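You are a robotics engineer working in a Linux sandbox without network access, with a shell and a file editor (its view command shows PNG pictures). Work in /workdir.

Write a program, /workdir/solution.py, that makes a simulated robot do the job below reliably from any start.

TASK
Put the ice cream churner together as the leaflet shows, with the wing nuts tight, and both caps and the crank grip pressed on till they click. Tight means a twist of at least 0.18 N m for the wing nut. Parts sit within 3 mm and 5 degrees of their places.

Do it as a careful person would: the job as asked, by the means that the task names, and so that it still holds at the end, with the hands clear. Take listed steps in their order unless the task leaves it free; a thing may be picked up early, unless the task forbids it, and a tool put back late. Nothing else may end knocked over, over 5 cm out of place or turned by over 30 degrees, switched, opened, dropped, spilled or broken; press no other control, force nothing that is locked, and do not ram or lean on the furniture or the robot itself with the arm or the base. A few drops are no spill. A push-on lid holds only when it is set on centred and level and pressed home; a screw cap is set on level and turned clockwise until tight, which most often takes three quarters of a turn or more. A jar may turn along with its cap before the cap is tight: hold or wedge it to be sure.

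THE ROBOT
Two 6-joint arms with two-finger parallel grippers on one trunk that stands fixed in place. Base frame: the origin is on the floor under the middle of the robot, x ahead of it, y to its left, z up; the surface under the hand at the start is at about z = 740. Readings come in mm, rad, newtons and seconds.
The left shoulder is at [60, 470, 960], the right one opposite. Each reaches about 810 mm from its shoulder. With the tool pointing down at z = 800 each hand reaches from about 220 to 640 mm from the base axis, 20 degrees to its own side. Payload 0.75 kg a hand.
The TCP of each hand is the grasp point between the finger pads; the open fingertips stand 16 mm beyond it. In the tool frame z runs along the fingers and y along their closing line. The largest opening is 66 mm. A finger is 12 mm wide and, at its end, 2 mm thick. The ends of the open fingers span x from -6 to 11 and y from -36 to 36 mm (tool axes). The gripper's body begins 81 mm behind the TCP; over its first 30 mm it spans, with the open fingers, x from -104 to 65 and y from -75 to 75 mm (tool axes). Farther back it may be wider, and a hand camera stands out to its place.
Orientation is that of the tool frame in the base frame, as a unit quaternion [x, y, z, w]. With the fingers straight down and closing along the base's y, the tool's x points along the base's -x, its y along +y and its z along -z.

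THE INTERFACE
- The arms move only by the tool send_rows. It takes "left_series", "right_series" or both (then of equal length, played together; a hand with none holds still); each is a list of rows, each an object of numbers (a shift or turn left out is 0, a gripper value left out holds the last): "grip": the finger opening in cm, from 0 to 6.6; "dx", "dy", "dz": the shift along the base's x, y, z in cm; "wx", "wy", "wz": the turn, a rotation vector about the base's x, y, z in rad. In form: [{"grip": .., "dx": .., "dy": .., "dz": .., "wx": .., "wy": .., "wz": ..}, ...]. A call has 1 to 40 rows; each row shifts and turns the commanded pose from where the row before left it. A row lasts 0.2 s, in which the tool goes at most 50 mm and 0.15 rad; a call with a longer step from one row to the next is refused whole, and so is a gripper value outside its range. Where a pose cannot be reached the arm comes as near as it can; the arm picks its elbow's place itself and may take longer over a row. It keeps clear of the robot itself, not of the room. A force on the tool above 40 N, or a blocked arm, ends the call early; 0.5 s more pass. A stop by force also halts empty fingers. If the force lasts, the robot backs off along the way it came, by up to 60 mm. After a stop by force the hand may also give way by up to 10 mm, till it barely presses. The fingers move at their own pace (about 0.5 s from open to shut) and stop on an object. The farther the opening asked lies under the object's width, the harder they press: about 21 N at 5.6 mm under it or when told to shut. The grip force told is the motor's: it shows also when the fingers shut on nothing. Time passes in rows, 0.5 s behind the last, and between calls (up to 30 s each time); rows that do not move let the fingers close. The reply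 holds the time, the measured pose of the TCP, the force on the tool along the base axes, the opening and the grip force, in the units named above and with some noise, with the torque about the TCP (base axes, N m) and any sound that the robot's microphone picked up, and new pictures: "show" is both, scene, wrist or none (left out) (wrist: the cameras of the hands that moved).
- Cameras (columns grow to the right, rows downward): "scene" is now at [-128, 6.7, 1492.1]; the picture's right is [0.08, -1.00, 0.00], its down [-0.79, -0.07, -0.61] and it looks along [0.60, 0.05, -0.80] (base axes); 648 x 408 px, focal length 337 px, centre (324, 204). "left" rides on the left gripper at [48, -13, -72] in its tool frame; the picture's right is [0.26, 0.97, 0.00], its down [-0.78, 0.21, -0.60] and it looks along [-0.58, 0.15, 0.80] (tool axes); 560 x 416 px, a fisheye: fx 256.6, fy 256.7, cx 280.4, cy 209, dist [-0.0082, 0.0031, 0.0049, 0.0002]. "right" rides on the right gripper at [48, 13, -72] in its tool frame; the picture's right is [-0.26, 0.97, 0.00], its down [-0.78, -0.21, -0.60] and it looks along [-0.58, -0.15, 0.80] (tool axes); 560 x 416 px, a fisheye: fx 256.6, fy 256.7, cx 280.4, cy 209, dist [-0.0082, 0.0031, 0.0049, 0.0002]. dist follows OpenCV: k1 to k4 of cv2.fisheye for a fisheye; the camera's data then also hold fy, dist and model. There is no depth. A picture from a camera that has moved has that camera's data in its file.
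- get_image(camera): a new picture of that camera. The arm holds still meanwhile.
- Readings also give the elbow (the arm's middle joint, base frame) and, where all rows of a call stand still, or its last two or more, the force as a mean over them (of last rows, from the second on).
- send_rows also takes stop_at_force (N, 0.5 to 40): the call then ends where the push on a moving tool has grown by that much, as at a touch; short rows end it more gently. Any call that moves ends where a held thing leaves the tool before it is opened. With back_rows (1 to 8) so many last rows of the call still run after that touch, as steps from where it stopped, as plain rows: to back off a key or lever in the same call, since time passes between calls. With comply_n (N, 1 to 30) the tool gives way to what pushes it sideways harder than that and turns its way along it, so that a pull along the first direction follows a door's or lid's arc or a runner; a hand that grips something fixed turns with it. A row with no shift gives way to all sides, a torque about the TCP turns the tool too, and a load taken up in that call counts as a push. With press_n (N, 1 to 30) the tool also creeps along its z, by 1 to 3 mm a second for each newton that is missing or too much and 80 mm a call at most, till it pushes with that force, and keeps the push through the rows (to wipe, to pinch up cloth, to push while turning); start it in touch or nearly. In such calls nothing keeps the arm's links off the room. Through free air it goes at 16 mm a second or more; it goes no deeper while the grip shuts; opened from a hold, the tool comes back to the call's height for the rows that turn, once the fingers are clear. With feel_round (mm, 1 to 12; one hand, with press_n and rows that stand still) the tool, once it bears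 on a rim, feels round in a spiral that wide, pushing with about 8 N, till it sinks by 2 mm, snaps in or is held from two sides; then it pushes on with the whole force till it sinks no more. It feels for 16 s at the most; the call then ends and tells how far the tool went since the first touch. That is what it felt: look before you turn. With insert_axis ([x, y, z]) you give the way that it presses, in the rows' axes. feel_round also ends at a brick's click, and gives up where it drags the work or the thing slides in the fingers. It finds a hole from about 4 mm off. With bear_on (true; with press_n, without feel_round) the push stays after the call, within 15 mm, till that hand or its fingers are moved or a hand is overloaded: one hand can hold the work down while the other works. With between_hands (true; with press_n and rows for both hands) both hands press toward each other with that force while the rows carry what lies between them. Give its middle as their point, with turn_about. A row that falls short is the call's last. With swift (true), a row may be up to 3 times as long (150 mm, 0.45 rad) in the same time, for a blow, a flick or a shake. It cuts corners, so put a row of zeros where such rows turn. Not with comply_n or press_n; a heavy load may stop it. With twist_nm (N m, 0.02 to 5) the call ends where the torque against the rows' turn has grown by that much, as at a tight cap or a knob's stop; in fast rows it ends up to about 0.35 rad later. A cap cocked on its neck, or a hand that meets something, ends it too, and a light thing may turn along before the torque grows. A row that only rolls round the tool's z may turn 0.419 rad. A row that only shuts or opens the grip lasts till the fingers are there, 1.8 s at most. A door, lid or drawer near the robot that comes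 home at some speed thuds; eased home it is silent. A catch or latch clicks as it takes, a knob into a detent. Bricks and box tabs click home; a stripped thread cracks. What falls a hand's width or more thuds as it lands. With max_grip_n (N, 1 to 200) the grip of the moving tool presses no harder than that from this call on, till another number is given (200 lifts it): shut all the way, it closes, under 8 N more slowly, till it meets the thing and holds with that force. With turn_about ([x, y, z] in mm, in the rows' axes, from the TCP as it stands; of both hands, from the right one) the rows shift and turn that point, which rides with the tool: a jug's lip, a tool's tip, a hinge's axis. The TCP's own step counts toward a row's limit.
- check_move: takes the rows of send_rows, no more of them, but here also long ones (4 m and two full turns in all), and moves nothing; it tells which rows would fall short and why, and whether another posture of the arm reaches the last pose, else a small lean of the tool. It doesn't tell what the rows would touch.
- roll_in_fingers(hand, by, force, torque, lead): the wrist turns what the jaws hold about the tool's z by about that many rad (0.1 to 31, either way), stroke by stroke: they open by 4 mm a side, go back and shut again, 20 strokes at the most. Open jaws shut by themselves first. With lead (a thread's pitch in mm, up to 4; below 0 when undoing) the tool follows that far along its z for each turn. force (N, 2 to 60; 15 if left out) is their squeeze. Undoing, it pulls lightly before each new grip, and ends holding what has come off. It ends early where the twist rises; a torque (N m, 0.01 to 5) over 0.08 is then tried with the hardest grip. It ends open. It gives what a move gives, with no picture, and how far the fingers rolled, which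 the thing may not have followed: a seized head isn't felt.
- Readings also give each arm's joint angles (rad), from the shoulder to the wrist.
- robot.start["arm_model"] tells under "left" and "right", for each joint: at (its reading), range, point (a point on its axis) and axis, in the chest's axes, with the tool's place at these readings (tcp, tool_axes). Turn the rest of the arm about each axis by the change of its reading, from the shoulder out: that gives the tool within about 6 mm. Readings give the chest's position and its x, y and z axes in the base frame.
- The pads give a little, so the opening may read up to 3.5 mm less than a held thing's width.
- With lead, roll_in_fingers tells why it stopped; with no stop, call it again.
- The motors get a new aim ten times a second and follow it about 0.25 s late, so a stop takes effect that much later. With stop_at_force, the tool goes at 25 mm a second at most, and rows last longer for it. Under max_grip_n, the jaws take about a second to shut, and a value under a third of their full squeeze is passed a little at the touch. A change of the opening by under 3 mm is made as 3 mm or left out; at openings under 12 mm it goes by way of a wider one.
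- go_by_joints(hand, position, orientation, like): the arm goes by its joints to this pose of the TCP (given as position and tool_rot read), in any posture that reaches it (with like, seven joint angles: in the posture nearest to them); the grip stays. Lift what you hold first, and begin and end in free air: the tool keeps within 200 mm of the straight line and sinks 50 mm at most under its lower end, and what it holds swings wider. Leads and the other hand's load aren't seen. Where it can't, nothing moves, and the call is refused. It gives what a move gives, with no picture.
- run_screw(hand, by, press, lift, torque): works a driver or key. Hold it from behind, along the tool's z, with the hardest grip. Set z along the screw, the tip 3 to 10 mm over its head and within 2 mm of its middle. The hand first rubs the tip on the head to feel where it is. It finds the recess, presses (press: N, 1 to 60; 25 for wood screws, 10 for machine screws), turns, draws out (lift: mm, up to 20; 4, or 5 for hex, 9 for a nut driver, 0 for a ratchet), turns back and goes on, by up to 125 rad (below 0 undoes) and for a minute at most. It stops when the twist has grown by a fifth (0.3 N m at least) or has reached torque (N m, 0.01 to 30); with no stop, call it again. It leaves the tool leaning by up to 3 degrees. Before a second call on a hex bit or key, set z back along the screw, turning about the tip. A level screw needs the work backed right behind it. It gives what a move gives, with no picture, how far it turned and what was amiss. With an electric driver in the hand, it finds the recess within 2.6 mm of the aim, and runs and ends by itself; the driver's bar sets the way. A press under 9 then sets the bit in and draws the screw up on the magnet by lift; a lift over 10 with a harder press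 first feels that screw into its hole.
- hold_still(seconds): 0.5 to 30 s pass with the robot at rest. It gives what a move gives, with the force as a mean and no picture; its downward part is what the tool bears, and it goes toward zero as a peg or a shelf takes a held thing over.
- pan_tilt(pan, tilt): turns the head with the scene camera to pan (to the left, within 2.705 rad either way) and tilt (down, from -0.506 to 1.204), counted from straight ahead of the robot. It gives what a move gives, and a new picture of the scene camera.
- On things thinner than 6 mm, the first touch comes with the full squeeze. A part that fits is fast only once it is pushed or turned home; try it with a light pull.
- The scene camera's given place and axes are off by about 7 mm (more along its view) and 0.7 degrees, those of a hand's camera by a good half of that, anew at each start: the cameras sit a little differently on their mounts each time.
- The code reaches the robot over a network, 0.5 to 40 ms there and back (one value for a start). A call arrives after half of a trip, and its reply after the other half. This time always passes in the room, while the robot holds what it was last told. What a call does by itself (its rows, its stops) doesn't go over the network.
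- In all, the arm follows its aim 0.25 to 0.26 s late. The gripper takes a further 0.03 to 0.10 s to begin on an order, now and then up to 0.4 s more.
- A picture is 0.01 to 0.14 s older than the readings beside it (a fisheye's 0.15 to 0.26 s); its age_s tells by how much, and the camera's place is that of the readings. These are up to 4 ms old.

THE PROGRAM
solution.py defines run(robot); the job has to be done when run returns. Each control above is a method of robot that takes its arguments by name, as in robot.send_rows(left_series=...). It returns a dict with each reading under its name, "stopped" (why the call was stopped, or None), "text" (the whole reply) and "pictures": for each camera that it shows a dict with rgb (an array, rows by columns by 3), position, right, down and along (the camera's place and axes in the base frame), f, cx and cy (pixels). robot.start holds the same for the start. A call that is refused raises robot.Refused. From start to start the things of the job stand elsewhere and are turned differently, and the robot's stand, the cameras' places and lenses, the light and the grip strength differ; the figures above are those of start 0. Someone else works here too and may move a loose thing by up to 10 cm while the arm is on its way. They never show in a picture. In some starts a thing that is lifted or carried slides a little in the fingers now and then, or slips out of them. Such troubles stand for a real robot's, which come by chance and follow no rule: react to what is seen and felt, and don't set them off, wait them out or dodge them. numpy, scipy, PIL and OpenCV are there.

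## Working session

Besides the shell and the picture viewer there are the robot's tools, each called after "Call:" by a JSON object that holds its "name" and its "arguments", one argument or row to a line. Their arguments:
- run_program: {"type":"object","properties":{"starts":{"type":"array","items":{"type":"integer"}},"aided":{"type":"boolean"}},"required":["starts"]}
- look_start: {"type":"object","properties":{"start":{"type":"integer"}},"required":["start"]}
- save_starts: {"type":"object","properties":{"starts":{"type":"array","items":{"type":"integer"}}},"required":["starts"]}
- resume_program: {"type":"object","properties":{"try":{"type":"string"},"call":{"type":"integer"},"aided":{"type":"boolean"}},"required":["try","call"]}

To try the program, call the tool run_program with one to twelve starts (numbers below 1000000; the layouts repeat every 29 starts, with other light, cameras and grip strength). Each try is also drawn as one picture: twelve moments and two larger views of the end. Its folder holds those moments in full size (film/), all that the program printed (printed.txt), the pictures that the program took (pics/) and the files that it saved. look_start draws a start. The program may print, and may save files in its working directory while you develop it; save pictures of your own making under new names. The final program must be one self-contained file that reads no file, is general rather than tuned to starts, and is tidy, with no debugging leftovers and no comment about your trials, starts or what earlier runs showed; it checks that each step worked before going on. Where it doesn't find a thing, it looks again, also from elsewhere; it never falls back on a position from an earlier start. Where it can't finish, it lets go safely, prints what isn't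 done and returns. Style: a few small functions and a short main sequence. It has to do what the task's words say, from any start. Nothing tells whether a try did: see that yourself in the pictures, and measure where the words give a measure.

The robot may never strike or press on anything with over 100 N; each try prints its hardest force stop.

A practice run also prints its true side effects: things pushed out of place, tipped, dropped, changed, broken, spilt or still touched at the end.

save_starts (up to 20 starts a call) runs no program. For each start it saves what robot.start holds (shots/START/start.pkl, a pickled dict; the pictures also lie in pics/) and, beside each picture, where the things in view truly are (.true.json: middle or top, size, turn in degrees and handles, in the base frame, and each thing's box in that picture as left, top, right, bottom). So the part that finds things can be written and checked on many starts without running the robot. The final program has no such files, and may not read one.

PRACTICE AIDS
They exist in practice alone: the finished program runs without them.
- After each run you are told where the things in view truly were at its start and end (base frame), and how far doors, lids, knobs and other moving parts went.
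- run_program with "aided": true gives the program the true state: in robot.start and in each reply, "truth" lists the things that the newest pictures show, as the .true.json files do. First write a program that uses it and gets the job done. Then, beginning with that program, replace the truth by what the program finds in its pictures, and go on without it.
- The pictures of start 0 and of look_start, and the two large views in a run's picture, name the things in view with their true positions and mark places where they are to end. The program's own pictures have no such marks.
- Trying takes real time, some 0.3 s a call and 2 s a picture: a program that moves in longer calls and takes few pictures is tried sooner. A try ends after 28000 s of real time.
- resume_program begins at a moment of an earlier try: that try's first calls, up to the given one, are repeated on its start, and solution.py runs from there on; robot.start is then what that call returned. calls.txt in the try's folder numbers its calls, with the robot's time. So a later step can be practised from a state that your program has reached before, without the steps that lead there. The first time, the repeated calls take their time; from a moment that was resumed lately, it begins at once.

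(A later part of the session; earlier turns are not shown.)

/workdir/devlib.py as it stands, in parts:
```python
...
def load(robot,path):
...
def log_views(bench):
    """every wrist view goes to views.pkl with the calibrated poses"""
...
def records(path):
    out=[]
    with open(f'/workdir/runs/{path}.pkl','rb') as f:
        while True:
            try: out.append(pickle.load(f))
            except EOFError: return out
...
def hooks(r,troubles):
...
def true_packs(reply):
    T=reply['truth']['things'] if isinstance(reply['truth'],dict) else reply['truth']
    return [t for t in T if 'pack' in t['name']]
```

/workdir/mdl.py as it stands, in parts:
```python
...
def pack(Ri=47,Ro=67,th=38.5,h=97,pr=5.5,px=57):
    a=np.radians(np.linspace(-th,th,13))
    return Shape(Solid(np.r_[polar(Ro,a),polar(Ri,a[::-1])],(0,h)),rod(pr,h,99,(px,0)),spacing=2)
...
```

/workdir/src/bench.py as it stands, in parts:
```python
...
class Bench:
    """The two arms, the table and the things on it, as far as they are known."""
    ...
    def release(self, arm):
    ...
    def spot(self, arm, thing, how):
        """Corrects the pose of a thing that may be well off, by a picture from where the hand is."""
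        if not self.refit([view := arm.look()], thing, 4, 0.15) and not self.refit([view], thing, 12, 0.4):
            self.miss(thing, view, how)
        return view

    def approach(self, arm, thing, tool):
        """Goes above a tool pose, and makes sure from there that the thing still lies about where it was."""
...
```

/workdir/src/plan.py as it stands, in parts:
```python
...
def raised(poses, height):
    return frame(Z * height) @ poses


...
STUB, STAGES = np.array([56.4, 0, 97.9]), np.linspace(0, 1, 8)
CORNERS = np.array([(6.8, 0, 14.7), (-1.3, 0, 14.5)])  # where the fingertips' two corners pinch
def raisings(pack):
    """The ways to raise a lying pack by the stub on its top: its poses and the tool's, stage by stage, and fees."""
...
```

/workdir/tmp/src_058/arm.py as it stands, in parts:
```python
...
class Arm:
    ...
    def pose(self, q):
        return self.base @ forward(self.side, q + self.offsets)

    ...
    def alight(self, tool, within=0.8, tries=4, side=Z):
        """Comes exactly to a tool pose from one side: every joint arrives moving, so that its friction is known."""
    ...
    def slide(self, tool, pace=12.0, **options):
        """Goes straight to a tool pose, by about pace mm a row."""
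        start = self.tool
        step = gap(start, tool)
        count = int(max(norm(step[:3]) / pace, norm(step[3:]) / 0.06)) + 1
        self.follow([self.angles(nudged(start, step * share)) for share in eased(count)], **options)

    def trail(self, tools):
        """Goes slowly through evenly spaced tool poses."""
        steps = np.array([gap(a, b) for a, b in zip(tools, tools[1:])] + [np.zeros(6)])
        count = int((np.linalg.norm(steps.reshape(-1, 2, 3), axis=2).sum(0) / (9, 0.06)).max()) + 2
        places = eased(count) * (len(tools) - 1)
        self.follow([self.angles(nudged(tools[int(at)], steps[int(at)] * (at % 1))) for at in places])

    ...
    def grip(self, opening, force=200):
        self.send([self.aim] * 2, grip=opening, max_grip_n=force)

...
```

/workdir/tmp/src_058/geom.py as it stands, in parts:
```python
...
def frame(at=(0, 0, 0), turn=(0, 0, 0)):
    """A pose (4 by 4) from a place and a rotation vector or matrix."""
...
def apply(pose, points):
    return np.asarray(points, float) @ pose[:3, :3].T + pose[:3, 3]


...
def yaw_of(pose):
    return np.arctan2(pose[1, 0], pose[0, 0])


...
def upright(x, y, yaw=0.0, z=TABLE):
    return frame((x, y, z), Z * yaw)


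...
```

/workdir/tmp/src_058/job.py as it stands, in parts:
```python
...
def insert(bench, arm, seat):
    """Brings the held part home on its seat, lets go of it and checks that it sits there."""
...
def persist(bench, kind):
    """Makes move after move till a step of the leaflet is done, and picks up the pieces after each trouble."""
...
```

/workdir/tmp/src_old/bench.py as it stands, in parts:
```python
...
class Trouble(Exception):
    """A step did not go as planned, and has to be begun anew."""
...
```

View /workdir/tmp/a.png

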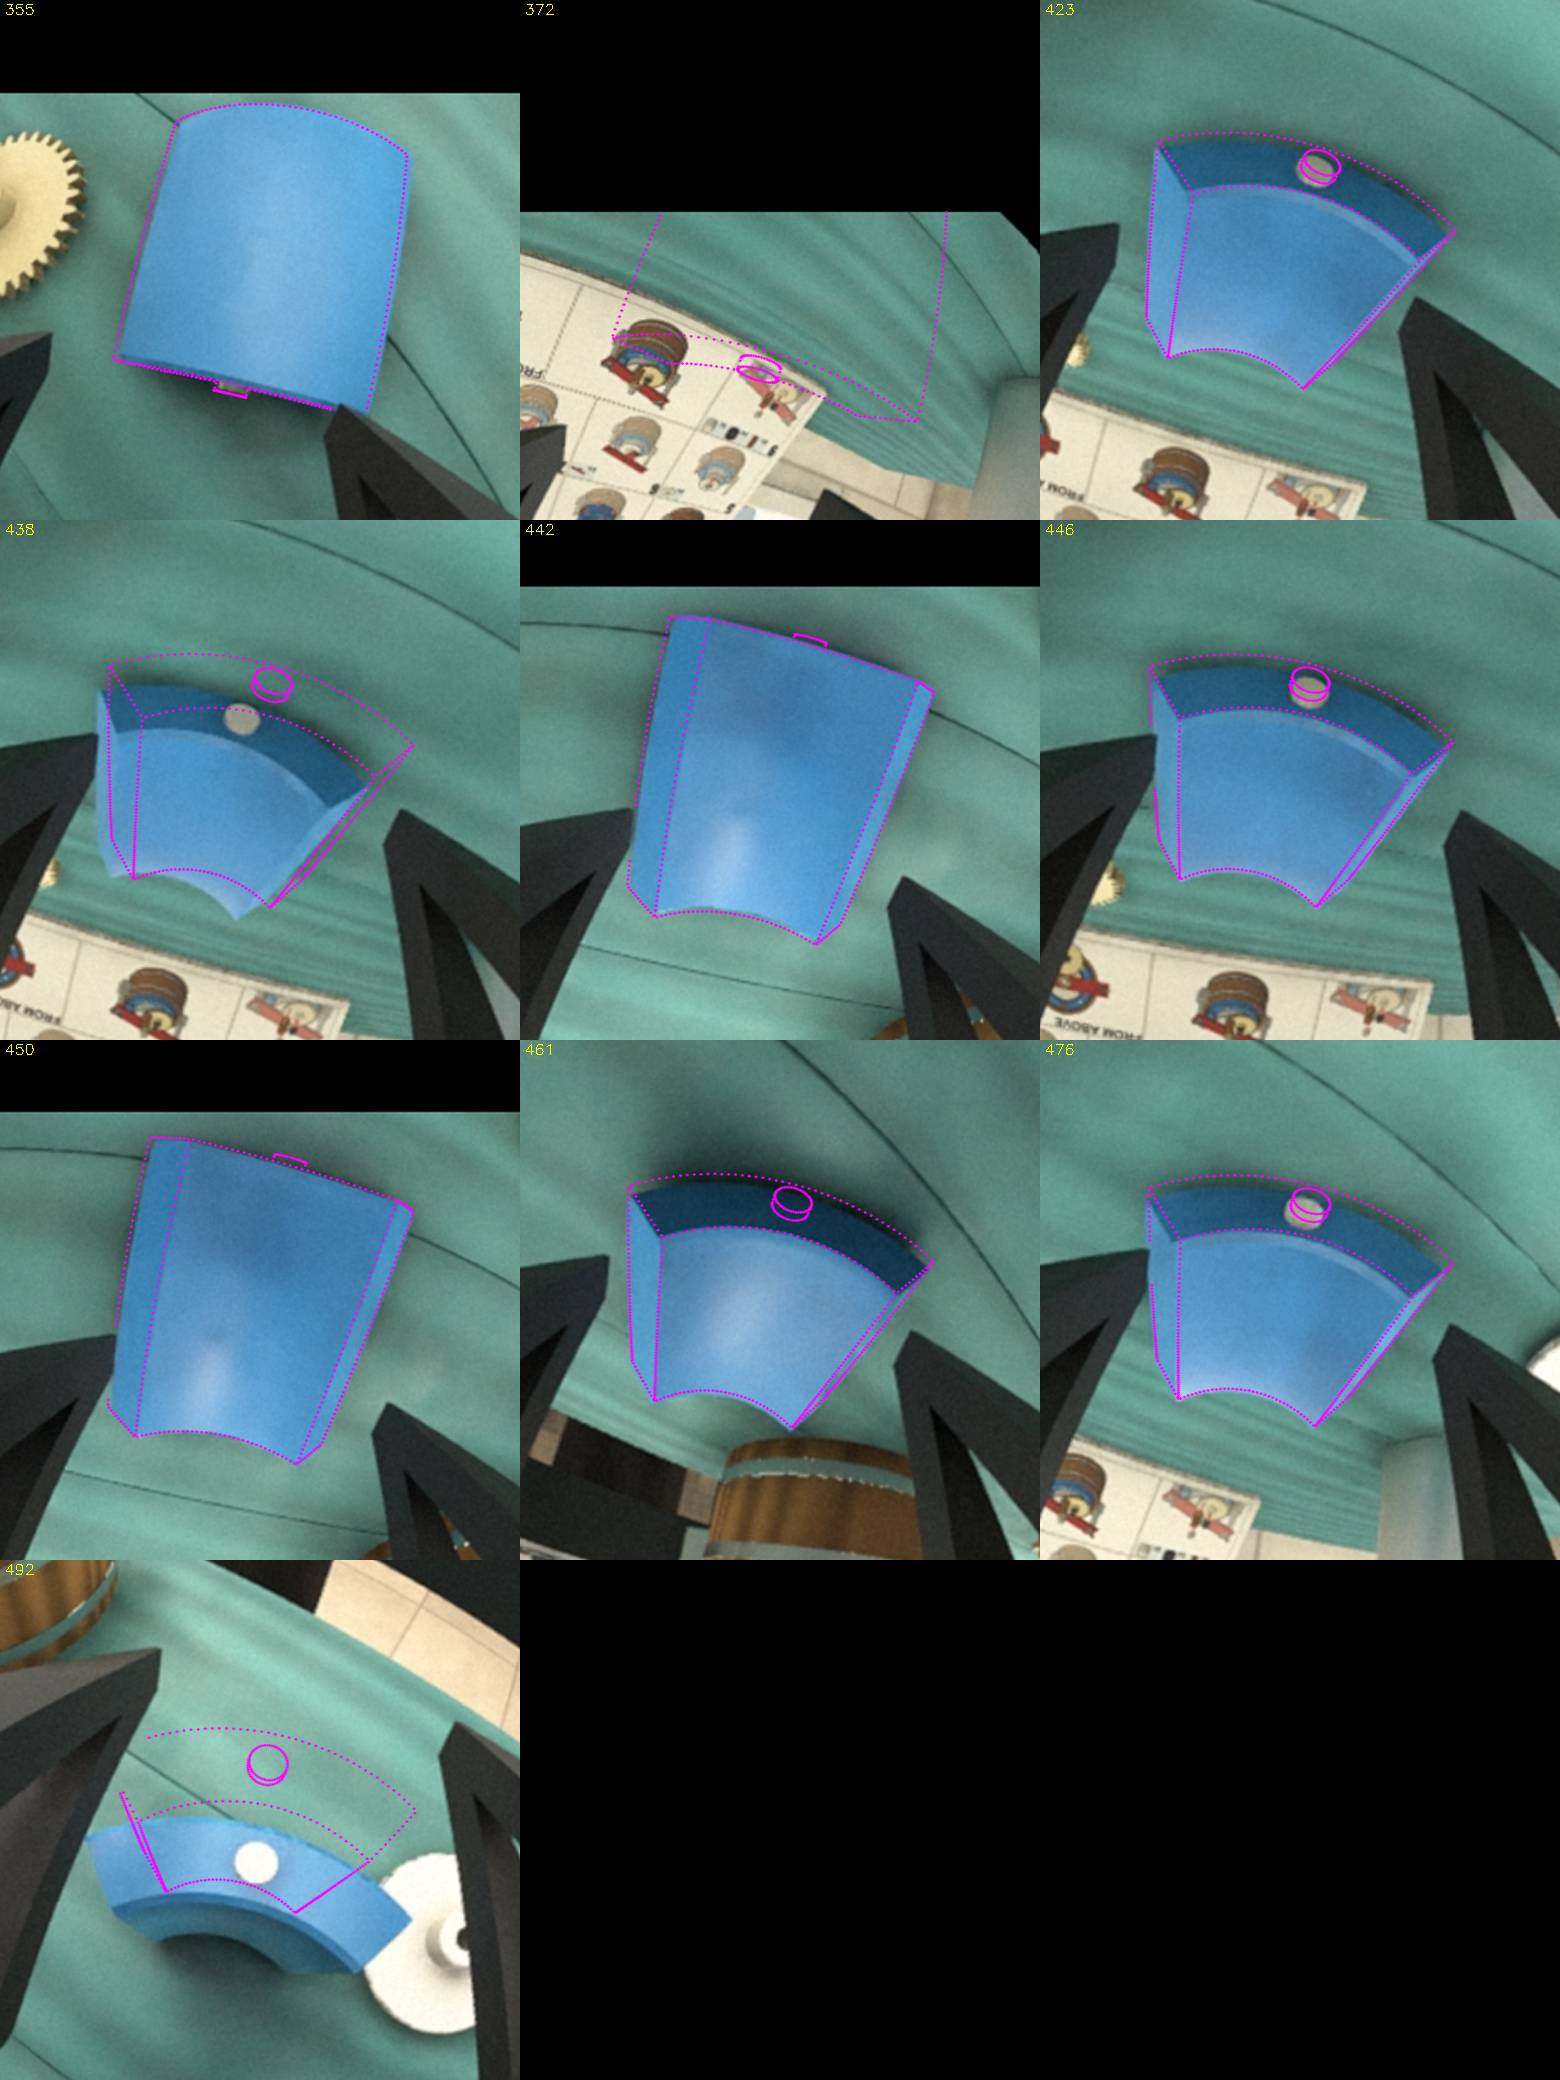

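```bash
cd /workdir; cat src/view.py | sed -n 1,109p; cat ed.py; cat > x5.py <<'E'
from devlib import *
from job import *
import bench as B
def tp(r,tag,arm):
    rep=r.get_image(camera='scene')
    T=[t for t in true_packs(rep) if t['middle'][0]>400]
    pin=[apply(arm.tool,c) for c in CORNERS]
    print('   T',tag,r.n,[(t['middle'],t.get('turn')) for t in T],'corners',np.round(pin[FLIP[0]],1),'open',arm.opening,flush=True)
FLIP=[0]
def make(r,lift,ease,low):
    def raise_pack(self, arm, pack, way):
        self.approach(arm, pack, raisings(pack)[1][way][0])
        poses, paths, _ = raisings(pack); FLIP[0]=way[1]%2
        along = pack.pose[:3, 2]
        pinch = raised(paths[way][0], -next(self.depths))
        arm.grip(22)
        arm.slide(frame(8 * along + 20 * Z) @ pinch)
        arm.slide(frame(8 * along) @ pinch, pace=6)
        arm.alight(frame(4 * along) @ pinch, 0.7, 4, along)
        arm.alight(frame(-3 * along) @ pinch, 0.7, 1, along)
        arm.grip(0)
        print('along',along,'belly' if pack.pose[2,0]>0 else 'back','expected middle',apply(poses[way[0],-1],pack.shape.middle),'stub',apply(poses[way[0],-1],STUB))
        tp(r,'pinched',arm)
        if not 6 < arm.opening < 13: raise Trouble("the fingers missed the pack's stub")
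        arm.trail([*paths[way][:-1], raised(paths[way][-1], 4)])
        tp(r,'raised',arm)
        if lift: arm.slide(raised(paths[way][-1], lift),pace=6); tp(r,'lifted',arm)
        for force in ease:
            arm.grip(0, force); tp(r,'eased %d'%force,arm)
        arm.slide(raised(paths[way][-1], low)); tp(r,'lowered',arm)
        pack.pose = upright(*poses[way[0], -1, :2, 3], yaw_of(poses[way[0], -1]))
        arm.grip(arm.opening+11); tp(r,'opened',arm)
        self.release(arm); tp(r,'released',arm)
        self.spot(arm, pack, "did not stand up")
        raise SystemExit
    B.Bench.raise_pack=raise_pack
def go(robot,path,*a):
    import job
    r,bench=load(robot,path); log_views(bench); hooks(r,3); make(r,*a)
    job.recover=lambda *a: sys.exit()
    try: job.persist(bench,'pack')
    except SystemExit: pass
E
cat > solution.py <<'E'
import sys; sys.path.insert(0,'/workdir')
from x5 import *
def run(robot): go(robot,'059_start58/m341',0,(18,13),-2)
E
```

```text
from shapes import *


# ---------------------------------------------------------------- pictures

TINTS = {  # log red/green, log blue/green and log green against the table top: mean and scatter
    "table": ((0, 0, 0), (0.09, 0.07, 1.2)), "wood": ((0.66, -0.4, -0.15), (0.17, 0.15, 0.6)),
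    "blue": ((-0.44, 0.38, -0.2), (0.2, 0.12, 0.6)), "red": ((1.35, -0.05, -0.7), (0.35, 0.15, 0.6)),
    "brass": ((0.42, -0.24, 0.45), (0.13, 0.08, 0.45)), "white": ((0.36, 0, 0.65), (0.13, 0.08, 0.3)),
    "steel": ((0.32, 0.03, 0.2), (0.13, 0.08, 0.7)), "dark": ((0.36, 0.02, -0.65), (0.13, 0.08, 0.35))}


class View:
    """One picture, with its lens and the pose of its camera."""

    def __init__(self, picture, pose=None):
        self.picture, self.rgb, self.likeness, self.maps = picture, picture["rgb"], {}, None
        self.focal = np.array([picture["f"], picture.get("fy", picture["f"])])
        self.centre = np.array([picture["cx"], picture["cy"]]) - 0.5
        self.dist = picture.get("dist")
        self.pose, self.arm = self.stated(picture) if pose is None else pose, None
        self.tone = cv2.GaussianBlur(np.sqrt(self.rgb.astype(np.float32) + 8), (0, 0), 0.6)
        self.clear = np.ones(self.rgb.shape[:2], np.uint8)
        if self.dist is not None:
            self.clear = cv2.circle(self.clear * 0, tuple(self.centre.astype(int)), 272, 1, -1)

    @staticmethod
    def stated(picture):
        axes = Rotation.from_matrix(np.array([picture[k] for k in ("right", "down", "along")]).T)
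        return frame(picture["position"], axes.as_matrix())

    def bend(self, angle):
        return angle * (1 + sum(k * angle ** (2 * i + 2) for i, k in enumerate(self.dist)))

    def pixels(self, points):
        p = apply(inv(self.pose), points)
        if self.dist is None:
            return p[..., :2] / np.maximum(p[..., 2:], 1e-3) * self.focal + self.centre
        side = np.maximum(np.hypot(p[..., :1], p[..., 1:2]), 1e-9)
        return p[..., :2] / side * self.bend(np.arctan2(side, p[..., 2:])) * self.focal + self.centre

    def rays(self, pixels):
        p = (np.asarray(pixels, float) - self.centre) / self.focal
        side = np.maximum(np.linalg.norm(p, axis=-1, keepdims=True), 1e-9)
        angle = np.arctan(side) if self.dist is None else side * side / self.bend(side)
        return np.concatenate([p / side * np.sin(angle), np.cos(angle)], -1) @ self.pose[:3, :3].T

    def cover(self, points, border=5):
        """Marks the outline around these points as not clear."""
        outline = cv2.convexHull(np.int32(np.round(self.pixels(points))))
        cv2.polylines(cv2.fillConvexPoly(self.clear, outline, 0), [outline], True, 0, border)
        self.maps = None

    def colour(self, tint, shaded=False):
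        """How much each pixel looks like that tint, from 0 to 1, in full light or in the shade."""
        if (tint, shaded) not in self.likeness:
            red, green, blue = cv2.split(np.log(cv2.GaussianBlur(np.float32(self.rgb), (0, 0), 0.7) + 4))
            colours = np.dstack([red - green, blue - green, green])
            places = self.on_level(lattice((0, 0), green.shape, 3)[..., ::-1], TABLE)
            ahead = (abs(places[..., :2] - (500, 0)) < (280, 700)).all(2)
            near = colours[::3, ::3][((self.clear > 0) & (green > 3.7))[::3, ::3] & ahead]
            top = np.array([-0.38, -0.08, 0])
            for width in (0.2, 0.15, 0.1, 0.07):
                top = np.median(np.r_[near[np.linalg.norm((near - top)[:, :2], axis=1) < width], [top]], 0)
            mean, scatter = np.float32(TINTS[tint] + shaded * np.array([-0.6 * Z, (0.03, 0.03, 0.3)]))
            distance = (((colours - np.float32(top) - mean) / scatter) ** 2).sum(2)
            self.likeness[tint, shaded] = np.uint8(255 * np.exp(-distance / 2) + 0.5)
        return self.likeness[tint, shaded] / np.float32(255)

    def on_level(self, pixels, z):
        """Where these pixels meet the level plane at height z."""
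        rays = self.rays(pixels)
        return self.pose[:3, 3] + rays * (z - self.pose[2, 3]) / np.minimum(rays[..., 2:], -0.02)


def sample(image, pixels):
    spots = np.float32(pixels).reshape(-1, pixels.shape[-2], 2)
    values = cv2.remap(image, spots, None, cv2.INTER_LINEAR, borderMode=cv2.BORDER_CONSTANT)
    return values.reshape(pixels.shape[:-1] + image.shape[2:])


def visible_edges(view, shape, pose, others=(), most=500):
    """The indices of the edge points of a posed shape that the view shows."""
    eye = apply(inv(pose), view.pose[:3, 3])
    index = shape.showing(eye)
    index = index[sample(view.clear, view.pixels(apply(pose, shape.points[index]))) > 0] if len(index) else index
    index = index[::1 + len(index) // (2 * most)]
    for other, place in [(shape, pose), *others]:
        there = inv(place) @ pose
        lifted = shape.points[index] + 0.45 * unit(shape.faces[index].sum(1))
        index = index[~other.blocks(apply(there, lifted), apply(there, eye))]
    return index[::1 + len(index) // most]


def across(view, points, pieces):
    """Pixels of edge points, the directions across their edges and the pixel lengths they stand for."""
    pixels = view.pixels(points)
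    along = view.pixels(points + pieces) - pixels
    return pixels, unit(along)[:, ::-1] * (1, -1), np.linalg.norm(along, axis=1)


def contrast(view, pixels, normals, reach, step=0.5):
    """How sharply the picture changes across each edge, at offsets from -reach to reach."""
    offsets = np.arange(-reach - step, reach + 1.5 * step, step)
    line = pixels[:, None] + normals[:, None] * offsets[:, None]
    side = normals[:, None, ::-1] * (1, -1)
    tones = sum(sample(view.tone, line + side * s) for s in (-1.2, 0, 1.2)) / 3
    slope = np.linalg.norm(tones[:, 2:] - tones[:, :-2], axis=2) / (2 * step)
    return offsets[1:-1], slope * (sample(view.clear, line[:, 1:-1]) > 0)
def edit(name,*pairs):
    s=open(f'/workdir/src/{name}.py').read()
    for a,b in pairs:
        if isinstance(a,tuple):
            i=s.index(a[0]); j=s.index(a[1],i) if a[1] else len(s); s=s[:i]+b+s[j:]
        else:
            assert s.count(a)==1,(name,a,s.count(a)); s=s.replace(a,b)
    open(f'/workdir/src/{name}.py','w').write(s)
```

Call:
{"name": "resume_program", "arguments": {
  "try": "059_start58",
  "call": 341,
  "aided": true
}}

```text
start 58: the program crashed; ended at 942 s after 24 calls; force stops 0; side effects: ch pack1 is still touched; picture: runs/066_start58/film.png
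truly, at the start (base frame, mm): churn tub middle [432.0, 101.0, 823.0], turned -90.0 degrees; cold pack middle [655.0, 193.0, 789.0], turned 162.0 degrees; cold pack middle [770.0, 472.0, 789.0], turned -169.0 degrees; cold pack middle [491.0, 572.0, 789.0], turned -153.0 degrees; cold pack middle [588.0, 169.0, 789.0], turned 170.0 degrees; churn can middle [502.0, 346.0, 797.0], turned -82.0 degrees; churn dasher middle [350.0, 462.0, 826.0], turned 91.0 degrees; churn lid middle [366.0, 297.0, 753.0], turned 64.0 degrees; churn bridge middle [554.0, -147.0, 759.0], turned 25.0 degrees; small gear middle [396.0, -352.0, 750.0], turned -146.0 degrees; large gear middle [589.0, 26.0, 754.0], turned -114.0 degrees; wing nut middle [320.0, -70.0, 746.0], turned 26.0 degrees; wing nut middle [382.0, -83.0, 746.0], turned 90.0 degrees; white shaft cap middle [269.0, -311.0, 748.0], turned 175.0 degrees; black axle cap middle [537.0, -74.0, 748.0], turned -143.0 degrees; wooden crank grip middle [429.0, -286.0, 749.0], turned 154.0 degrees
truly, at the end (base frame, mm): churn tub middle [321.0, -33.0, 823.0], turned -31.0 degrees; cold pack middle [271.0, -47.0, 801.0], turned -167.0 degrees; cold pack middle [515.0, 126.0, 756.0], turned -131.0 degrees; cold pack middle [308.0, 16.0, 801.0], turned 104.0 degrees; cold pack middle [371.0, -23.0, 801.0], turned 12.0 degrees; churn can middle [502.0, 346.0, 797.0], turned -82.0 degrees; churn dasher middle [350.0, 462.0, 826.0], turned 91.0 degrees; churn lid middle [366.0, 297.0, 753.0], turned 64.0 degrees; churn bridge middle [554.0, -147.0, 759.0], turned 25.0 degrees; small gear middle [396.0, -352.0, 750.0], turned -146.0 degrees; large gear middle [589.0, 26.0, 754.0], turned -114.0 degrees; wing nut middle [481.0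, -470.0, 746.0], turned 101.0 degrees; wing nut middle [328.0, -168.0, 746.0], turned 70.0 degrees; white shaft cap middle [269.0, -311.0, 748.0], turned 175.0 degrees; black axle cap middle [537.0, -74.0, 748.0], turned -143.0 degrees; wooden crank grip middle [429.0, -286.0, 749.0], turned 154.0 degrees
STATE 341 real 0 s cpu 0 s rss 93
carry 341 pack left inf [548.46 132.51 756.32]
raising inf (np.int64(0), np.int64(0)) left
dragging 1.56 (np.int64(25), np.int64(82)) left
  see 344 pack 0.82 [ 2.02 -3.38 -1.91 -2.48 -1.06 -0.14]
  dragged 348 [16.06  0.48  7.87 -1.63 -2.46  0.83] [3.4, 1.4, 10.0]
  see 352 pack 0.85 [  7.14  -2.03   0.38   0.02   0.11 -13.19]
STATE 352 real 20 s cpu 3 s rss 189
carry 352 pack left inf [525.91 120.98 754.72]
raising 1.45 (np.int64(0), np.int64(6)) left
  see 355 pack 0.72 [-1.65  2.59  0.47  0.89  0.79 -0.61]
along [0.81 0.58 0.01] belly expected middle [512.17 112.97 789.62] stub [507.73 109.68 837.98]
Traceback (most recent call last):
  File "solution.py", line 3, in run
    def run(robot): go(robot,'059_start58/m341',0,(18,13),-2)
                    ~~^^^^^^^^^^^^^^^^^^^^^^^^^^^^^^^^^^^^^^^
  File "/workdir/x5.py", line 41, in go
    try: job.persist(bench,'pack')
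         ~~~~~~~~~~~^^^^^^^^^^^^^^
  File "/workdir/src/job.py", line 344, in persist
    if place_tub(bench) and fit_parts(bench, kind):
                            ~~~~~~~~~^^^^^^^^^^^^^
  File "/workdir/src/job.py", line 331, in fit_parts
    carry(bench, left, seats(bench, kind))
    ~~~~~^^^^^^^^^^^^^^^^^^^^^^^^^^^^^^^^^
  File "/workdir/src/job.py", line 260, in carry
    if way.cost == np.inf and thing.kind == "pack" and lean_of(thing.pose) > 0.7 and bench.stand_up(thing):
                                                                                     ~~~~~~~~~~~~~~^^^^^^^
  File "/workdir/src/bench.py", line 305, in stand_up
    move(arm, pack, way)
    ~~~~^^^^^^^^^^^^^^^^
  File "/workdir/x5.py", line 23, in raise_pack
    tp(r,'pinched',arm)
    ~~^^^^^^^^^^^^^^^^^
  File "/workdir/x5.py", line 6, in tp
    T=[t for t in true_packs(rep) if t['middle'][0]>400]
                                     ~^^^^^^^^^^
KeyError: 'middle'
```

```bash
cd /workdir; grep -n "true_packs" -A3 x2.py | head -20; python3 -c "
import json,glob
f=sorted(glob.glob('shots/*/pics/*scene.true.json'))[0]; d=json.load(open(f)); T=d['things'] if isinstance(d,dict) else d
print([t for t in T if 'pack' in t['name']][:1])"
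```

```text
[{'name': 'cold pack', 'centre': [655.0, 193.0, 789.0], 'size': [31.0, 84.0, 99.0], 'yaw': 162.0, 'tilt': 0, 'foot_top_z': [740.0, 839.0], 'box': [275, 122, 301, 147]}]
```

```bash
cd /workdir; sed -i "s/T=\[t for t in true_packs(rep) if t\['middle'\]\[0\]>400\]/T=[t for t in true_packs(rep) if t['centre'][0]>400 or t['centre'][1]>80]/; s/\[(t\['middle'\],t.get('turn')) for t in T\]/[(t['centre'],t['yaw'],t['tilt'],t['foot_top_z']) for t in T]/" x5.py; sed -n 4,9p x5.py
```

```text
def tp(r,tag,arm):
    rep=r.get_image(camera='scene')
    T=[t for t in true_packs(rep) if t['centre'][0]>400 or t['centre'][1]>80]
    pin=[apply(arm.tool,c) for c in CORNERS]
    print('   T',tag,r.n,[(t['centre'],t['yaw'],t['tilt'],t['foot_top_z']) for t in T],'corners',np.round(pin[FLIP[0]],1),'open',arm.opening,flush=True)
FLIP=[0]
```

Call:
{"name": "resume_program", "arguments": {
  "try": "059_start58",
  "call": 341,
  "aided": true
}}

```text
start 58: the program ran to its end; ended at 1026 s after 74 calls; force stops 0; side effects: none; picture: runs/067_start58/film.png
truly, at the start (base frame, mm): churn tub middle [432.0, 101.0, 823.0], turned -90.0 degrees; cold pack middle [655.0, 193.0, 789.0], turned 162.0 degrees; cold pack middle [770.0, 472.0, 789.0], turned -169.0 degrees; cold pack middle [491.0, 572.0, 789.0], turned -153.0 degrees; cold pack middle [588.0, 169.0, 789.0], turned 170.0 degrees; churn can middle [502.0, 346.0, 797.0], turned -82.0 degrees; churn dasher middle [350.0, 462.0, 826.0], turned 91.0 degrees; churn lid middle [366.0, 297.0, 753.0], turned 64.0 degrees; churn bridge middle [554.0, -147.0, 759.0], turned 25.0 degrees; small gear middle [396.0, -352.0, 750.0], turned -146.0 degrees; large gear middle [589.0, 26.0,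 754.0], turned -114.0 degrees; wing nut middle [320.0, -70.0, 746.0], turned 26.0 degrees; wing nut middle [382.0, -83.0, 746.0], turned 90.0 degrees; white shaft cap middle [269.0, -311.0, 748.0], turned 175.0 degrees; black axle cap middle [537.0, -74.0, 748.0], turned -143.0 degrees; wooden crank grip middle [429.0, -286.0, 749.0], turned 154.0 degrees
truly, at the end (base frame, mm): churn tub middle [321.0, -33.0, 823.0], turned -31.0 degrees; cold pack middle [271.0, -47.0, 801.0], turned -167.0 degrees; cold pack middle [489.0, 101.0, 789.0], turned -140.0 degrees; cold pack middle [308.0, 16.0, 801.0], turned 104.0 degrees; cold pack middle [371.0, -23.0, 801.0], turned 12.0 degrees; churn can middle [502.0, 346.0, 797.0], turned -82.0 degrees; churn dasher middle [350.0, 462.0, 826.0], turned 91.0 degrees; churn lid middle [366.0, 297.0, 753.0], turned 64.0 degrees; churn bridge middle [554.0, -147.0, 759.0], turned 25.0 degrees; small gear middle [396.0, -352.0, 750.0], turned -146.0 degrees; large gear middle [589.0, 26.0, 754.0], turned -114.0 degrees; wing nut middle [481.0, -470.0, 746.0], turned 101.0 degrees; wing nut middle [328.0, -168.0, 746.0], turned 70.0 degrees; white shaft cap middle [269.0, -311.0, 748.0], turned 175.0 degrees; black axle cap middle [537.0, -74.0, 748.0], turned -143.0 degrees; wooden crank grip middle [429.0, -286.0, 749.0], turned 154.0 degrees
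f (np.int64(0), np.int64(0)) left
dragging 1.56 (np.int64(25), np.int64(82)) left
  see 344 pack 0.82 [ 2.09 -3.33 -1.93 -2.48 -1.06 -0.19]
  dragged 348 [16.01  0.39  7.66 -1.68 -2.28  0.69] [0.3, 3.5, 8.4]
  see 352 pack 0.84 [  5.84  -2.15   0.05  -0.     0.1  -14.01]
STATE 352 real 22 s cpu 3 s rss 188
carry 352 pack left inf [525.09 120.32 754.35]
raising 1.49 (np.int64(0), np.int64(6)) left
  see 355 pack 0.72 [-1.56  2.27  0.96  0.75  0.7  -0.67]
along [0.82 0.57 0.01] belly expected middle [511.21 112.28 789.61] stub [506.72 109.09 837.97]
   T pinched 365 [([514.0, 125.0, 756.0], -142.0, 90, [740.0, 771.0])] corners [557.6 148.4 754.3] open 0.0
Trying again: the fingers missed the pack's stub. @ 365
STATE 368 real 42 s cpu 4 s rss 188
carry 368 pack left inf [524.48 121.45 755.19]
raising 1.52 (np.int64(1), np.int64(7)) left
  see 372 pack 0.67 [-9.41 -8.04  0.28 -1.04 -0.74  3.23]
Trying again: the pack lies otherwise than thought. @ 372
STATE 372 real 53 s cpu 4 s rss 188
carry 372 pack left inf [512.77 116.59 755.45]
raising 1.42 (np.int64(0), np.int64(6)) left
  see 376 pack 0.68 [ 1.65  3.24 -0.43  0.9   0.75 -0.4 ]
along [0.79 0.61 0.01] belly expected middle [502.47 108.9  789.6 ] stub [498.18 105.54 837.96]
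   T pinched 385 [([507.0, 122.0, 756.0], -136.0, 90, [740.0, 771.0])] corners [550.2 146.2 754.1] open 0.0
Trying again: the fingers missed the pack's stub. @ 385
STATE 388 real 76 s cpu 5 s rss 188
carry 388 pack left inf [515.31 118.75 754.98]
raising 1.38 (np.int64(0), np.int64(6)) left
  see 391 pack 0.68 [-4.62 -3.15 -0.12 -0.21 -0.14  0.09]
along [0.79 0.61 0.01] belly expected middle [497.68 105.98 789.59] stub [493.4  102.63 837.96]
   T pinched 400 [([506.0, 119.0, 756.0], -52.0, 90, [740.0, 771.0])] corners [548.1 143.3 760.8] open 8.7
   T raised 402 [([492.0, 104.0, 794.0], -140.0, 4, [743.0, 845.0])] corners [493.7  98.4 845.9] open 8.7
   T eased 18 404 [([492.0, 104.0, 794.0], -140.0, 4, [743.0, 845.0])] corners [493.4  98.2 845.6] open 9.0
   T eased 13 406 [([492.0, 104.0, 794.0], -140.0, 4, [743.0, 845.0])] corners [493.6  98.  845.8] open 9.0
   T lowered 408 [([492.0, 104.0, 790.0], -140.0, 4, [740.0, 841.0])] corners [493.8  97.3 841.8] open 9.0
   T opened 410 [([489.0, 101.0, 790.0], -140.0, 0, [740.0, 839.0])] corners [493.6  97.3 841.5] open 19.9
   T released 414 [([489.0, 101.0, 789.0], -140.0, 0, [740.0, 839.0])] corners [492.8  95.  867.6] open 65.8
  see 415 pack 0.47 [-6.69 -7.48  0.48  0.09  0.04  3.26]
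```

```bash
cd /workdir; cat > tmp/q.py <<'E'
import sys; sys.path.insert(0,'/workdir')
from devlib import *
from job import *
run=sys.argv[1]; r,b=load(None,sys.argv[2])
for d in records(run+'/sends'):
    if int(sys.argv[3])<=d['n']<=int(sys.argv[4]):
        a=[x for x in b.arms if x.side==d['side']][0]
        print(d['n'],d['side'],len(d['aims']),'corner',apply(a.pose(d['q']),CORNERS[0]),'aim',apply(a.pose(d['aims'][-1]),CORNERS[0]),'F',d['w'][:3],'trim',d['trim']*1e3,'q',d['q'])
E
python3 tmp/q.py 067_start58 059_start58/m341 355 402; grep -n "stub\|miss" runs/059_start58/printed.txt | head -3
```

```text
355 left 1 corner [561.54 148.92 802.33] aim [570.03 144.9  816.63] F [-6.7  2.1  1. ] trim [ -2.74  11.66 -20.6    3.41  14.27   0.59] q [-0.37  1.1   0.69 -0.54  1.42 -0.73]
356 left 2 corner [560.6  148.96 801.29] aim [570.03 144.9  816.63] F [-6.8  2.   0. ] trim [ -2.74  11.66 -20.6    3.41  14.27   0.59] q [-0.37  1.1   0.69 -0.54  1.42 -0.72]
357 left 4 corner [567.59 154.65 782.19] aim [576.46 150.16 797.54] F [-12.1   4.3   0.6] trim [ -2.74  11.66 -20.6    3.41  14.27   0.59] q [-0.36  1.19  0.57 -0.53  1.47 -0.74]
358 left 6 corner [569.08 154.   764.42] aim [576.95 149.94 777.57] F [-9.7  3.4  1.5] trim [ -2.74  11.66 -20.6    3.41  14.27   0.59] q [-0.36  1.22  0.57 -0.53  1.43 -0.72]
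359 left 8 corner [565.97 153.71 762.53] aim [568.24 146.15 769.08] F [ 2.8 -0.5  2.5] trim [ -2.74  11.66 -20.6    3.41  14.27   0.59] q [-0.36  1.21  0.6  -0.53  1.42 -0.72]
360 left 8 corner [562.55 153.6  756.97] aim [566.96 145.69 767.37] F [-12.1   4.9   1.6] trim [ -2.92  19.16 -28.1   -0.29  21.06  -5.58] q [-0.36  1.22  0.59 -0.54  1.43 -0.73]
361 left 8 corner [564.24 152.97 758.  ] aim [568.44 144.84 768.16] F [-10.4   3.9   2.2] trim [ -3.26  21.52 -35.6   -0.67  19.22  -8.67] q [-0.36  1.22  0.59 -0.54  1.42 -0.72]
362 left 8 corner [564.6  152.25 757.26] aim [568.25 144.65 767.34] F [-0.8  0.9  2.1] trim [ -3.88  26.48 -43.1    0.48  23.16 -14.26] q [-0.36  1.23  0.58 -0.53  1.43 -0.73]
363 left 8 corner [561.73 149.48 758.45] aim [564.07 139.98 768.79] F [-3.4  2.5  1.7] trim [ -3.41  27.84 -50.6   -0.8   24.67 -14.77] q [-0.37  1.2   0.63 -0.55  1.4  -0.72]
364 left 2 corner [557.6  148.42 754.3 ] aim [564.07 139.98 768.79] F [-13.4   5.2   0.6] trim [ -5.86  25.23 -50.26   1.2   22.95 -16.92] q [-0.37  1.2   0.64 -0.54  1.4  -0.72]
366 left 2 corner [557.82 148.02 754.43] aim [564.07 139.98 768.79] F [-4.7  2.5  1.3] trim [ -5.86  25.23 -50.26   1.2   22.95 -16.92] q [-0.37  1.2   0.64 -0.55  1.39 -0.72]
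367 left 6 corner [556.72 149.35 786.68] aim [565.   141.38 810.4 ] F [ 6.6 -2.6 -1.5] trim [ -5.86  25.23 -50.26   1.2   22.95 -16.92] q [-0.37  1.14  0.65 -0.53  1.44 -0.75]
368 left 2 corner [556.7  149.04 788.54] aim [565.   141.38 810.4 ] F [-5.7  2.6 -1.7] trim [ -5.86  25.23 -50.26   1.2   22.95 -16.92] q [-0.37  1.15  0.64 -0.54  1.45 -0.76]
369 left 2 corner [556.89 148.84 788.85] aim [565.   141.38 810.4 ] F [-5.   2.5 -1.2] trim [ -5.86  25.23 -50.26   1.2   22.95 -16.92] q [-0.37  1.15  0.64 -0.54  1.45 -0.76]
371 left 52 corner [573.06 153.09 798.97] aim [578.   145.24 815.49] F [ 9.  -3.4 -0.1] trim [ -5.86  25.23 -50.26   1.2   22.95 -16.92] q [-0.37  1.11  0.66 -0.53  1.44  2.39]
372 left 1 corner [572.96 153.09 798.97] aim [578.   145.24 815.49] F [ 8.6 -3.3 -0.6] trim [ -5.86  25.23 -50.26   1.2   22.95 -16.92] q [-0.37  1.11  0.66 -0.53  1.44  2.39]
373 left 2 corner [572.75 152.97 798.87] aim [578.   145.24 815.49] F [ 8.1 -3.4 -0.2] trim [ -5.86  25.23 -50.26   1.2   22.95 -16.92] q [-0.37  1.11  0.66 -0.53  1.44  2.39]
375 left 46 corner [552.29 146.99 799.18] aim [559.38 138.77 819.04] F [ 4.  -0.3 -1.4] trim [ -5.86  25.23 -50.26   1.2   22.95 -16.92] q [-0.38  1.02  0.85 -0.57  1.31 -0.73]
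376 left 1 corner [552.9  146.76 799.17] aim [559.38 138.77 819.04] F [ 9.7 -3.5 -1.5] trim [ -5.86  25.23 -50.26   1.2   22.95 -16.92] q [-0.38  1.02  0.85 -0.57  1.31 -0.73]
377 left 2 corner [552.48 146.58 798.05] aim [559.38 138.77 819.04] F [ 4.1 -0.8 -1.4] trim [ -5.86  25.23 -50.26   1.2   22.95 -16.92] q [-0.38  1.02  0.86 -0.56  1.31 -0.73]
378 left 4 corner [560.66 151.15 782.39] aim [568.51 145.71 797.22] F [-6.5  2.5  0.1] trim [ -5.86  25.23 -50.26   1.2   22.95 -16.92] q [-0.37  1.1   0.76 -0.55  1.34 -0.73]
379 left 6 corner [560.3  150.67 761.72] aim [569.01 145.44 777.19] F [-5.   1.7  0.1] trim [ -5.86  25.23 -50.26   1.2   22.95 -16.92] q [-0.37  1.14  0.75 -0.56  1.32 -0.72]
380 left 8 corner [558.03 150.48 760.06] aim [560.24 141.61 768.75] F [ 3.9 -0.5  1.2] trim [ -5.86  25.23 -50.26   1.2   22.95 -16.92] q [-0.37  1.13  0.77 -0.56  1.31 -0.72]
381 left 8 corner [555.81 148.99 761.15] aim [560.11 141.48 769.02] F [-2.7  0.9  1.9] trim [ -5.89  21.29 -42.76  -0.72  17.69 -14.33] q [-0.37  1.12  0.79 -0.56  1.3  -0.72]
382 left 8 corner [557.06 150.48 759.79] aim [560.66 142.28 768.27] F [-2.5  2.   1.1] trim [ -4.22  24.16 -45.98  -0.67  19.02 -12.87] q [-0.37  1.13  0.77 -0.56  1.31 -0.72]
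383 left 8 corner [550.59 147.76 754.57] aim [555.19 137.91 768.12] F [-0.4  0.  -0.7] trim [ -4.45  21.1  -39.86  -0.76  14.21 -11.62] q [-0.38  1.12  0.82 -0.57  1.28 -0.71]
384 left 2 corner [550.17 146.15 754.06] aim [555.19 137.91 768.12] F [ 4.5 -1.5 -1.5] trim [ -5.82  15.15 -37.27   0.39  12.57 -11.97] q [-0.38  1.12  0.82 -0.57  1.28 -0.71]
386 left 2 corner [549.53 146.91 753.74] aim [555.19 137.91 768.12] F [ 0.8 -0.4 -0.4] trim [ -5.82  15.15 -37.27   0.39  12.57 -11.97] q [-0.38  1.12  0.82 -0.56  1.28 -0.72]
387 left 6 corner [549.77 146.88 791.7 ] aim [558.49 139.44 812.03] F [ 4.3 -1.6 -2. ] trim [ -5.82  15.15 -37.27   0.39  12.57 -11.97] q [-0.38  1.04  0.83 -0.55  1.33 -0.75]
388 left 2 corner [549.9  146.77 791.92] aim [558.49 139.44 812.03] F [ 3.3 -0.9 -1.7] trim [ -5.82  15.15 -37.27   0.39  12.57 -11.97] q [-0.38  1.04  0.83 -0.55  1.33 -0.75]
389 left 2 corner [549.9  146.67 792.11] aim [558.49 139.44 812.03] F [ 3.9 -1.7 -1.4] trim [ -5.82  15.15 -37.27   0.39  12.57 -11.97] q [-0.38  1.04  0.83 -0.55  1.33 -0.75]
390 left 8 corner [555.87 145.01 808.82] aim [562.34 140.85 820.2 ] F [ 5.6 -2.3  0.7] trim [ -5.82  15.15 -37.27   0.39  12.57 -11.97] q [-0.38  1.02  0.81 -0.55  1.34 -0.75]
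391 left 1 corner [555.75 145.02 808.6 ] aim [562.34 140.85 820.2 ] F [ 6.5 -2.5  0.3] trim [ -5.82  15.15 -37.27   0.39  12.57 -11.97] q [-0.38  1.02  0.81 -0.55  1.34 -0.75]
392 left 2 corner [554.63 145.32 807.63] aim [562.34 140.85 820.2 ] F [ 5.6 -2.7  0.3] trim [ -5.82  15.15 -37.27   0.39  12.57 -11.97] q [-0.38  1.02  0.82 -0.55  1.34 -0.75]
393 left 5 corner [554.87 146.82 788.13] aim [564.49 142.67 800.83] F [-12.2   4.5   1.4] trim [ -5.82  15.15 -37.27   0.39  12.57 -11.97] q [-0.38  1.06  0.82 -0.56  1.31 -0.72]
394 left 7 corner [556.78 146.64 767.25] aim [565.09 142.4  780.82] F [ 1.4 -0.2  0.2] trim [ -5.82  15.15 -37.27   0.39  12.57 -11.97] q [-0.37  1.1   0.81 -0.57  1.28 -0.7 ]
395 left 8 corner [552.25 147.19 763.88] aim [556.25 138.64 772.37] F [-5.5  3.2  1.7] trim [ -5.82  15.15 -37.27   0.39  12.57 -11.97] q [-0.38  1.09  0.84 -0.57  1.27 -0.7 ]
396 left 8 corner [552.49 148.89 761.55] aim [556.14 138.95 771.07] F [-5.9  2.3  2.1] trim [ -5.28  20.44 -43.37   0.89  16.97 -12.5 ] q [-0.37  1.1   0.84 -0.57  1.28 -0.7 ]
397 left 8 corner [552.1  147.28 761.33] aim [555.89 138.39 770.95] F [-1.4  0.5  1.5] trim [ -6.13  21.77 -45.4    0.47  18.11 -14.41] q [-0.38  1.09  0.84 -0.57  1.27 -0.7 ]
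398 left 8 corner [548.26 143.59 760.93] aim [550.44 134.22 770.85] F [ 4.1 -1.3 -0.2] trim [ -5.24  23.2  -47.62  -0.69  21.03 -15.19] q [-0.38  1.08  0.86 -0.58  1.26 -0.7 ]
399 left 2 corner [548.11 143.25 760.83] aim [550.44 134.22 770.85] F [3.2 0.6 2.6] trim [ -6.48  20.94 -44.42   1.49  21.49 -16.9 ] q [-0.38  1.08  0.86 -0.58  1.26 -0.7 ]
401 left 30 corner [493.67  98.35 845.91] aim [498.71  90.16 860.6 ] F [-1.1  5.7 -0.1] trim [ -6.48  20.94 -44.42   1.49  21.49 -16.9 ] q [-1.04  0.82  1.39  1.34  1.18 -2.1 ]
132:  stub 353 0.0 [ 0.46  1.16 -1.77] 25.5
133:Trying again: the fingers missed the pack's stub. @ 353
138:  stub 368 0.0 [ 0.65  0.01 -3.76] 25.5
```

```bash
cd /workdir; python3 - <<'E'
import sys; sys.path.insert(0,'/workdir')
from devlib import *
import re
for run,a,b in (('065_start58',363,372),('065_start58',483,492),('064_start55',423,432)):
  for d in records(run+'/sends'):
    if a<=d['n']<=b:
        t=d['text']; print(d['n'],re.findall(r'left_position: \[.*?\]|left_opening: \S+|left_grip_force: \S+|heard.*',t),d['w'][:3])
E
```

```text
363 ['left_position: [566.8, 168.2, 767.8]', 'left_opening: 21.8', 'left_grip_force: 0.1'] [ 2.7 -0.2  2.7]
364 ['left_position: [566.1, 167.6, 767.3]', 'left_opening: 8.7', 'left_grip_force: 33.4'] [ 9.2 -1.5  4. ]
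365 ['left_position: [501.4, 106.4, 862.4]', 'left_opening: 8.7', 'left_grip_force: 32.8'] [ 0.1  1.6 -0.9]
366 ['left_position: [501.5, 106.2, 862.7]', 'left_opening: 9.0', 'left_grip_force: 17.2'] [ 1.9 -2.1 -1. ]
367 ['left_position: [501.5, 107.0, 863.4]', 'left_opening: 9.0', 'left_grip_force: 12.6'] [-1.6  4.6 -0.3]
368 ['left_position: [502.2, 106.0, 862.4]', 'left_opening: 9.0', 'left_grip_force: 14.0'] [-1.8  3.5  2.5]
369 ['left_position: [502.2, 106.1, 861.6]', 'left_opening: 19.9', 'left_grip_force: 0.1'] [-2.8  5.7  2.9]
370 ['left_position: [503.5, 105.4, 882.5]', 'left_opening: 19.9', 'left_grip_force: 0.0'] [-1.3  2.5 -2.7]
371 ['left_position: [503.4, 104.4, 882.6]', 'left_opening: 65.8', 'left_grip_force: 0.1'] [ 1.  -1.  -2.3]
372 ['left_position: [503.4, 104.3, 882.8]', 'left_opening: 65.8', 'left_grip_force: 0.0'] [ 1.  -1.7 -2.4]
483 ['left_position: [397.4, 148.9, 764.1]', 'left_opening: 21.6', 'left_grip_force: 0.0'] [ 1.5 -1.1  2.4]
484 ['left_position: [397.4, 149.3, 764.2]', 'left_opening: 9.0', 'left_grip_force: 32.7'] [0.  0.2 2.9]
485 ['left_position: [388.8, 202.1, 847.6]', 'left_opening: 9.0', 'left_grip_force: 33.0'] [-2.6  0.9 -0.6]
486 ['left_position: [388.9, 202.1, 847.6]', 'left_opening: 9.0', 'left_grip_force: 17.7'] [-2.5  1.  -0.8]
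487 ['left_position: [388.9, 202.1, 847.6]', 'left_opening: 9.2', 'left_grip_force: 13.6'] [-2.3  0.3 -1.7]
488 ['left_position: [389.6, 200.7, 847.5]', 'left_opening: 9.2', 'left_grip_force: 13.2'] [-1.1  1.2  4.8]
489 ['left_position: [389.7, 200.5, 847.5]', 'left_opening: 19.9', 'left_grip_force: 0.1'] [-3.9  0.4  4.4]
490 ['left_position: [388.3, 203.3, 868.1]', 'left_opening: 20.2', 'left_grip_force: 0.1'] [ 5.9 -1.9 -2.6]
491 ['left_position: [388.3, 203.3, 868.2]', 'left_opening: 66.1', 'left_grip_force: 0.0'] [ 3.9 -1.6 -2.4]
492 ['left_position: [388.3, 203.3, 868.2]', 'left_opening: 66.1', 'left_grip_force: 0.1'] [ 4.3 -1.7 -1.9]
423 ['left_position: [326.4, 144.6, 762.8]', 'left_opening: 22.1', 'left_grip_force: 0.1'] [0.1 0.9 3.2]
424 ['left_position: [326.6, 144.5, 762.8]', 'left_opening: 8.9', 'left_grip_force: 33.2'] [ 0.9 -2.4  3.6]
425 ['left_position: [334.5, 169.0, 839.5]', 'left_opening: 8.9', 'left_grip_force: 33.3'] [-0.8 -0.1 -1.7]
426 ['left_position: [334.4, 169.1, 839.6]', 'left_opening: 9.1', 'left_grip_force: 17.9'] [ 0.4  0.  -2.3]
427 ['left_position: [334.4, 169.1, 839.7]', 'left_opening: 9.4', 'left_grip_force: 13.2'] [-0.5 -1.  -1.5]
428 ['left_position: [334.0, 167.6, 839.3]', 'left_opening: 9.4', 'left_grip_force: 13.5'] [-4.6  2.4  4.4]
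429 ['left_position: [334.4, 167.5, 839.2]', 'left_opening: 19.9', 'left_grip_force: 0.1'] [ 0.1 -0.6  3.3]
430 ['left_position: [334.4, 169.9, 861.4]', 'left_opening: 20.4', 'left_grip_force: 0.0'] [-2.1  0.6 -1.5]
431 ['left_position: [333.6, 170.1, 862.1]', 'left_opening: 66.0', 'left_grip_force: 0.1'] [-2.5  2.6 -0.9]
432 ['left_position: [333.7, 170.0, 862.2]', 'left_opening: 66.0', 'left_grip_force: 0.0'] [-2.1  0.3  0. ]
```

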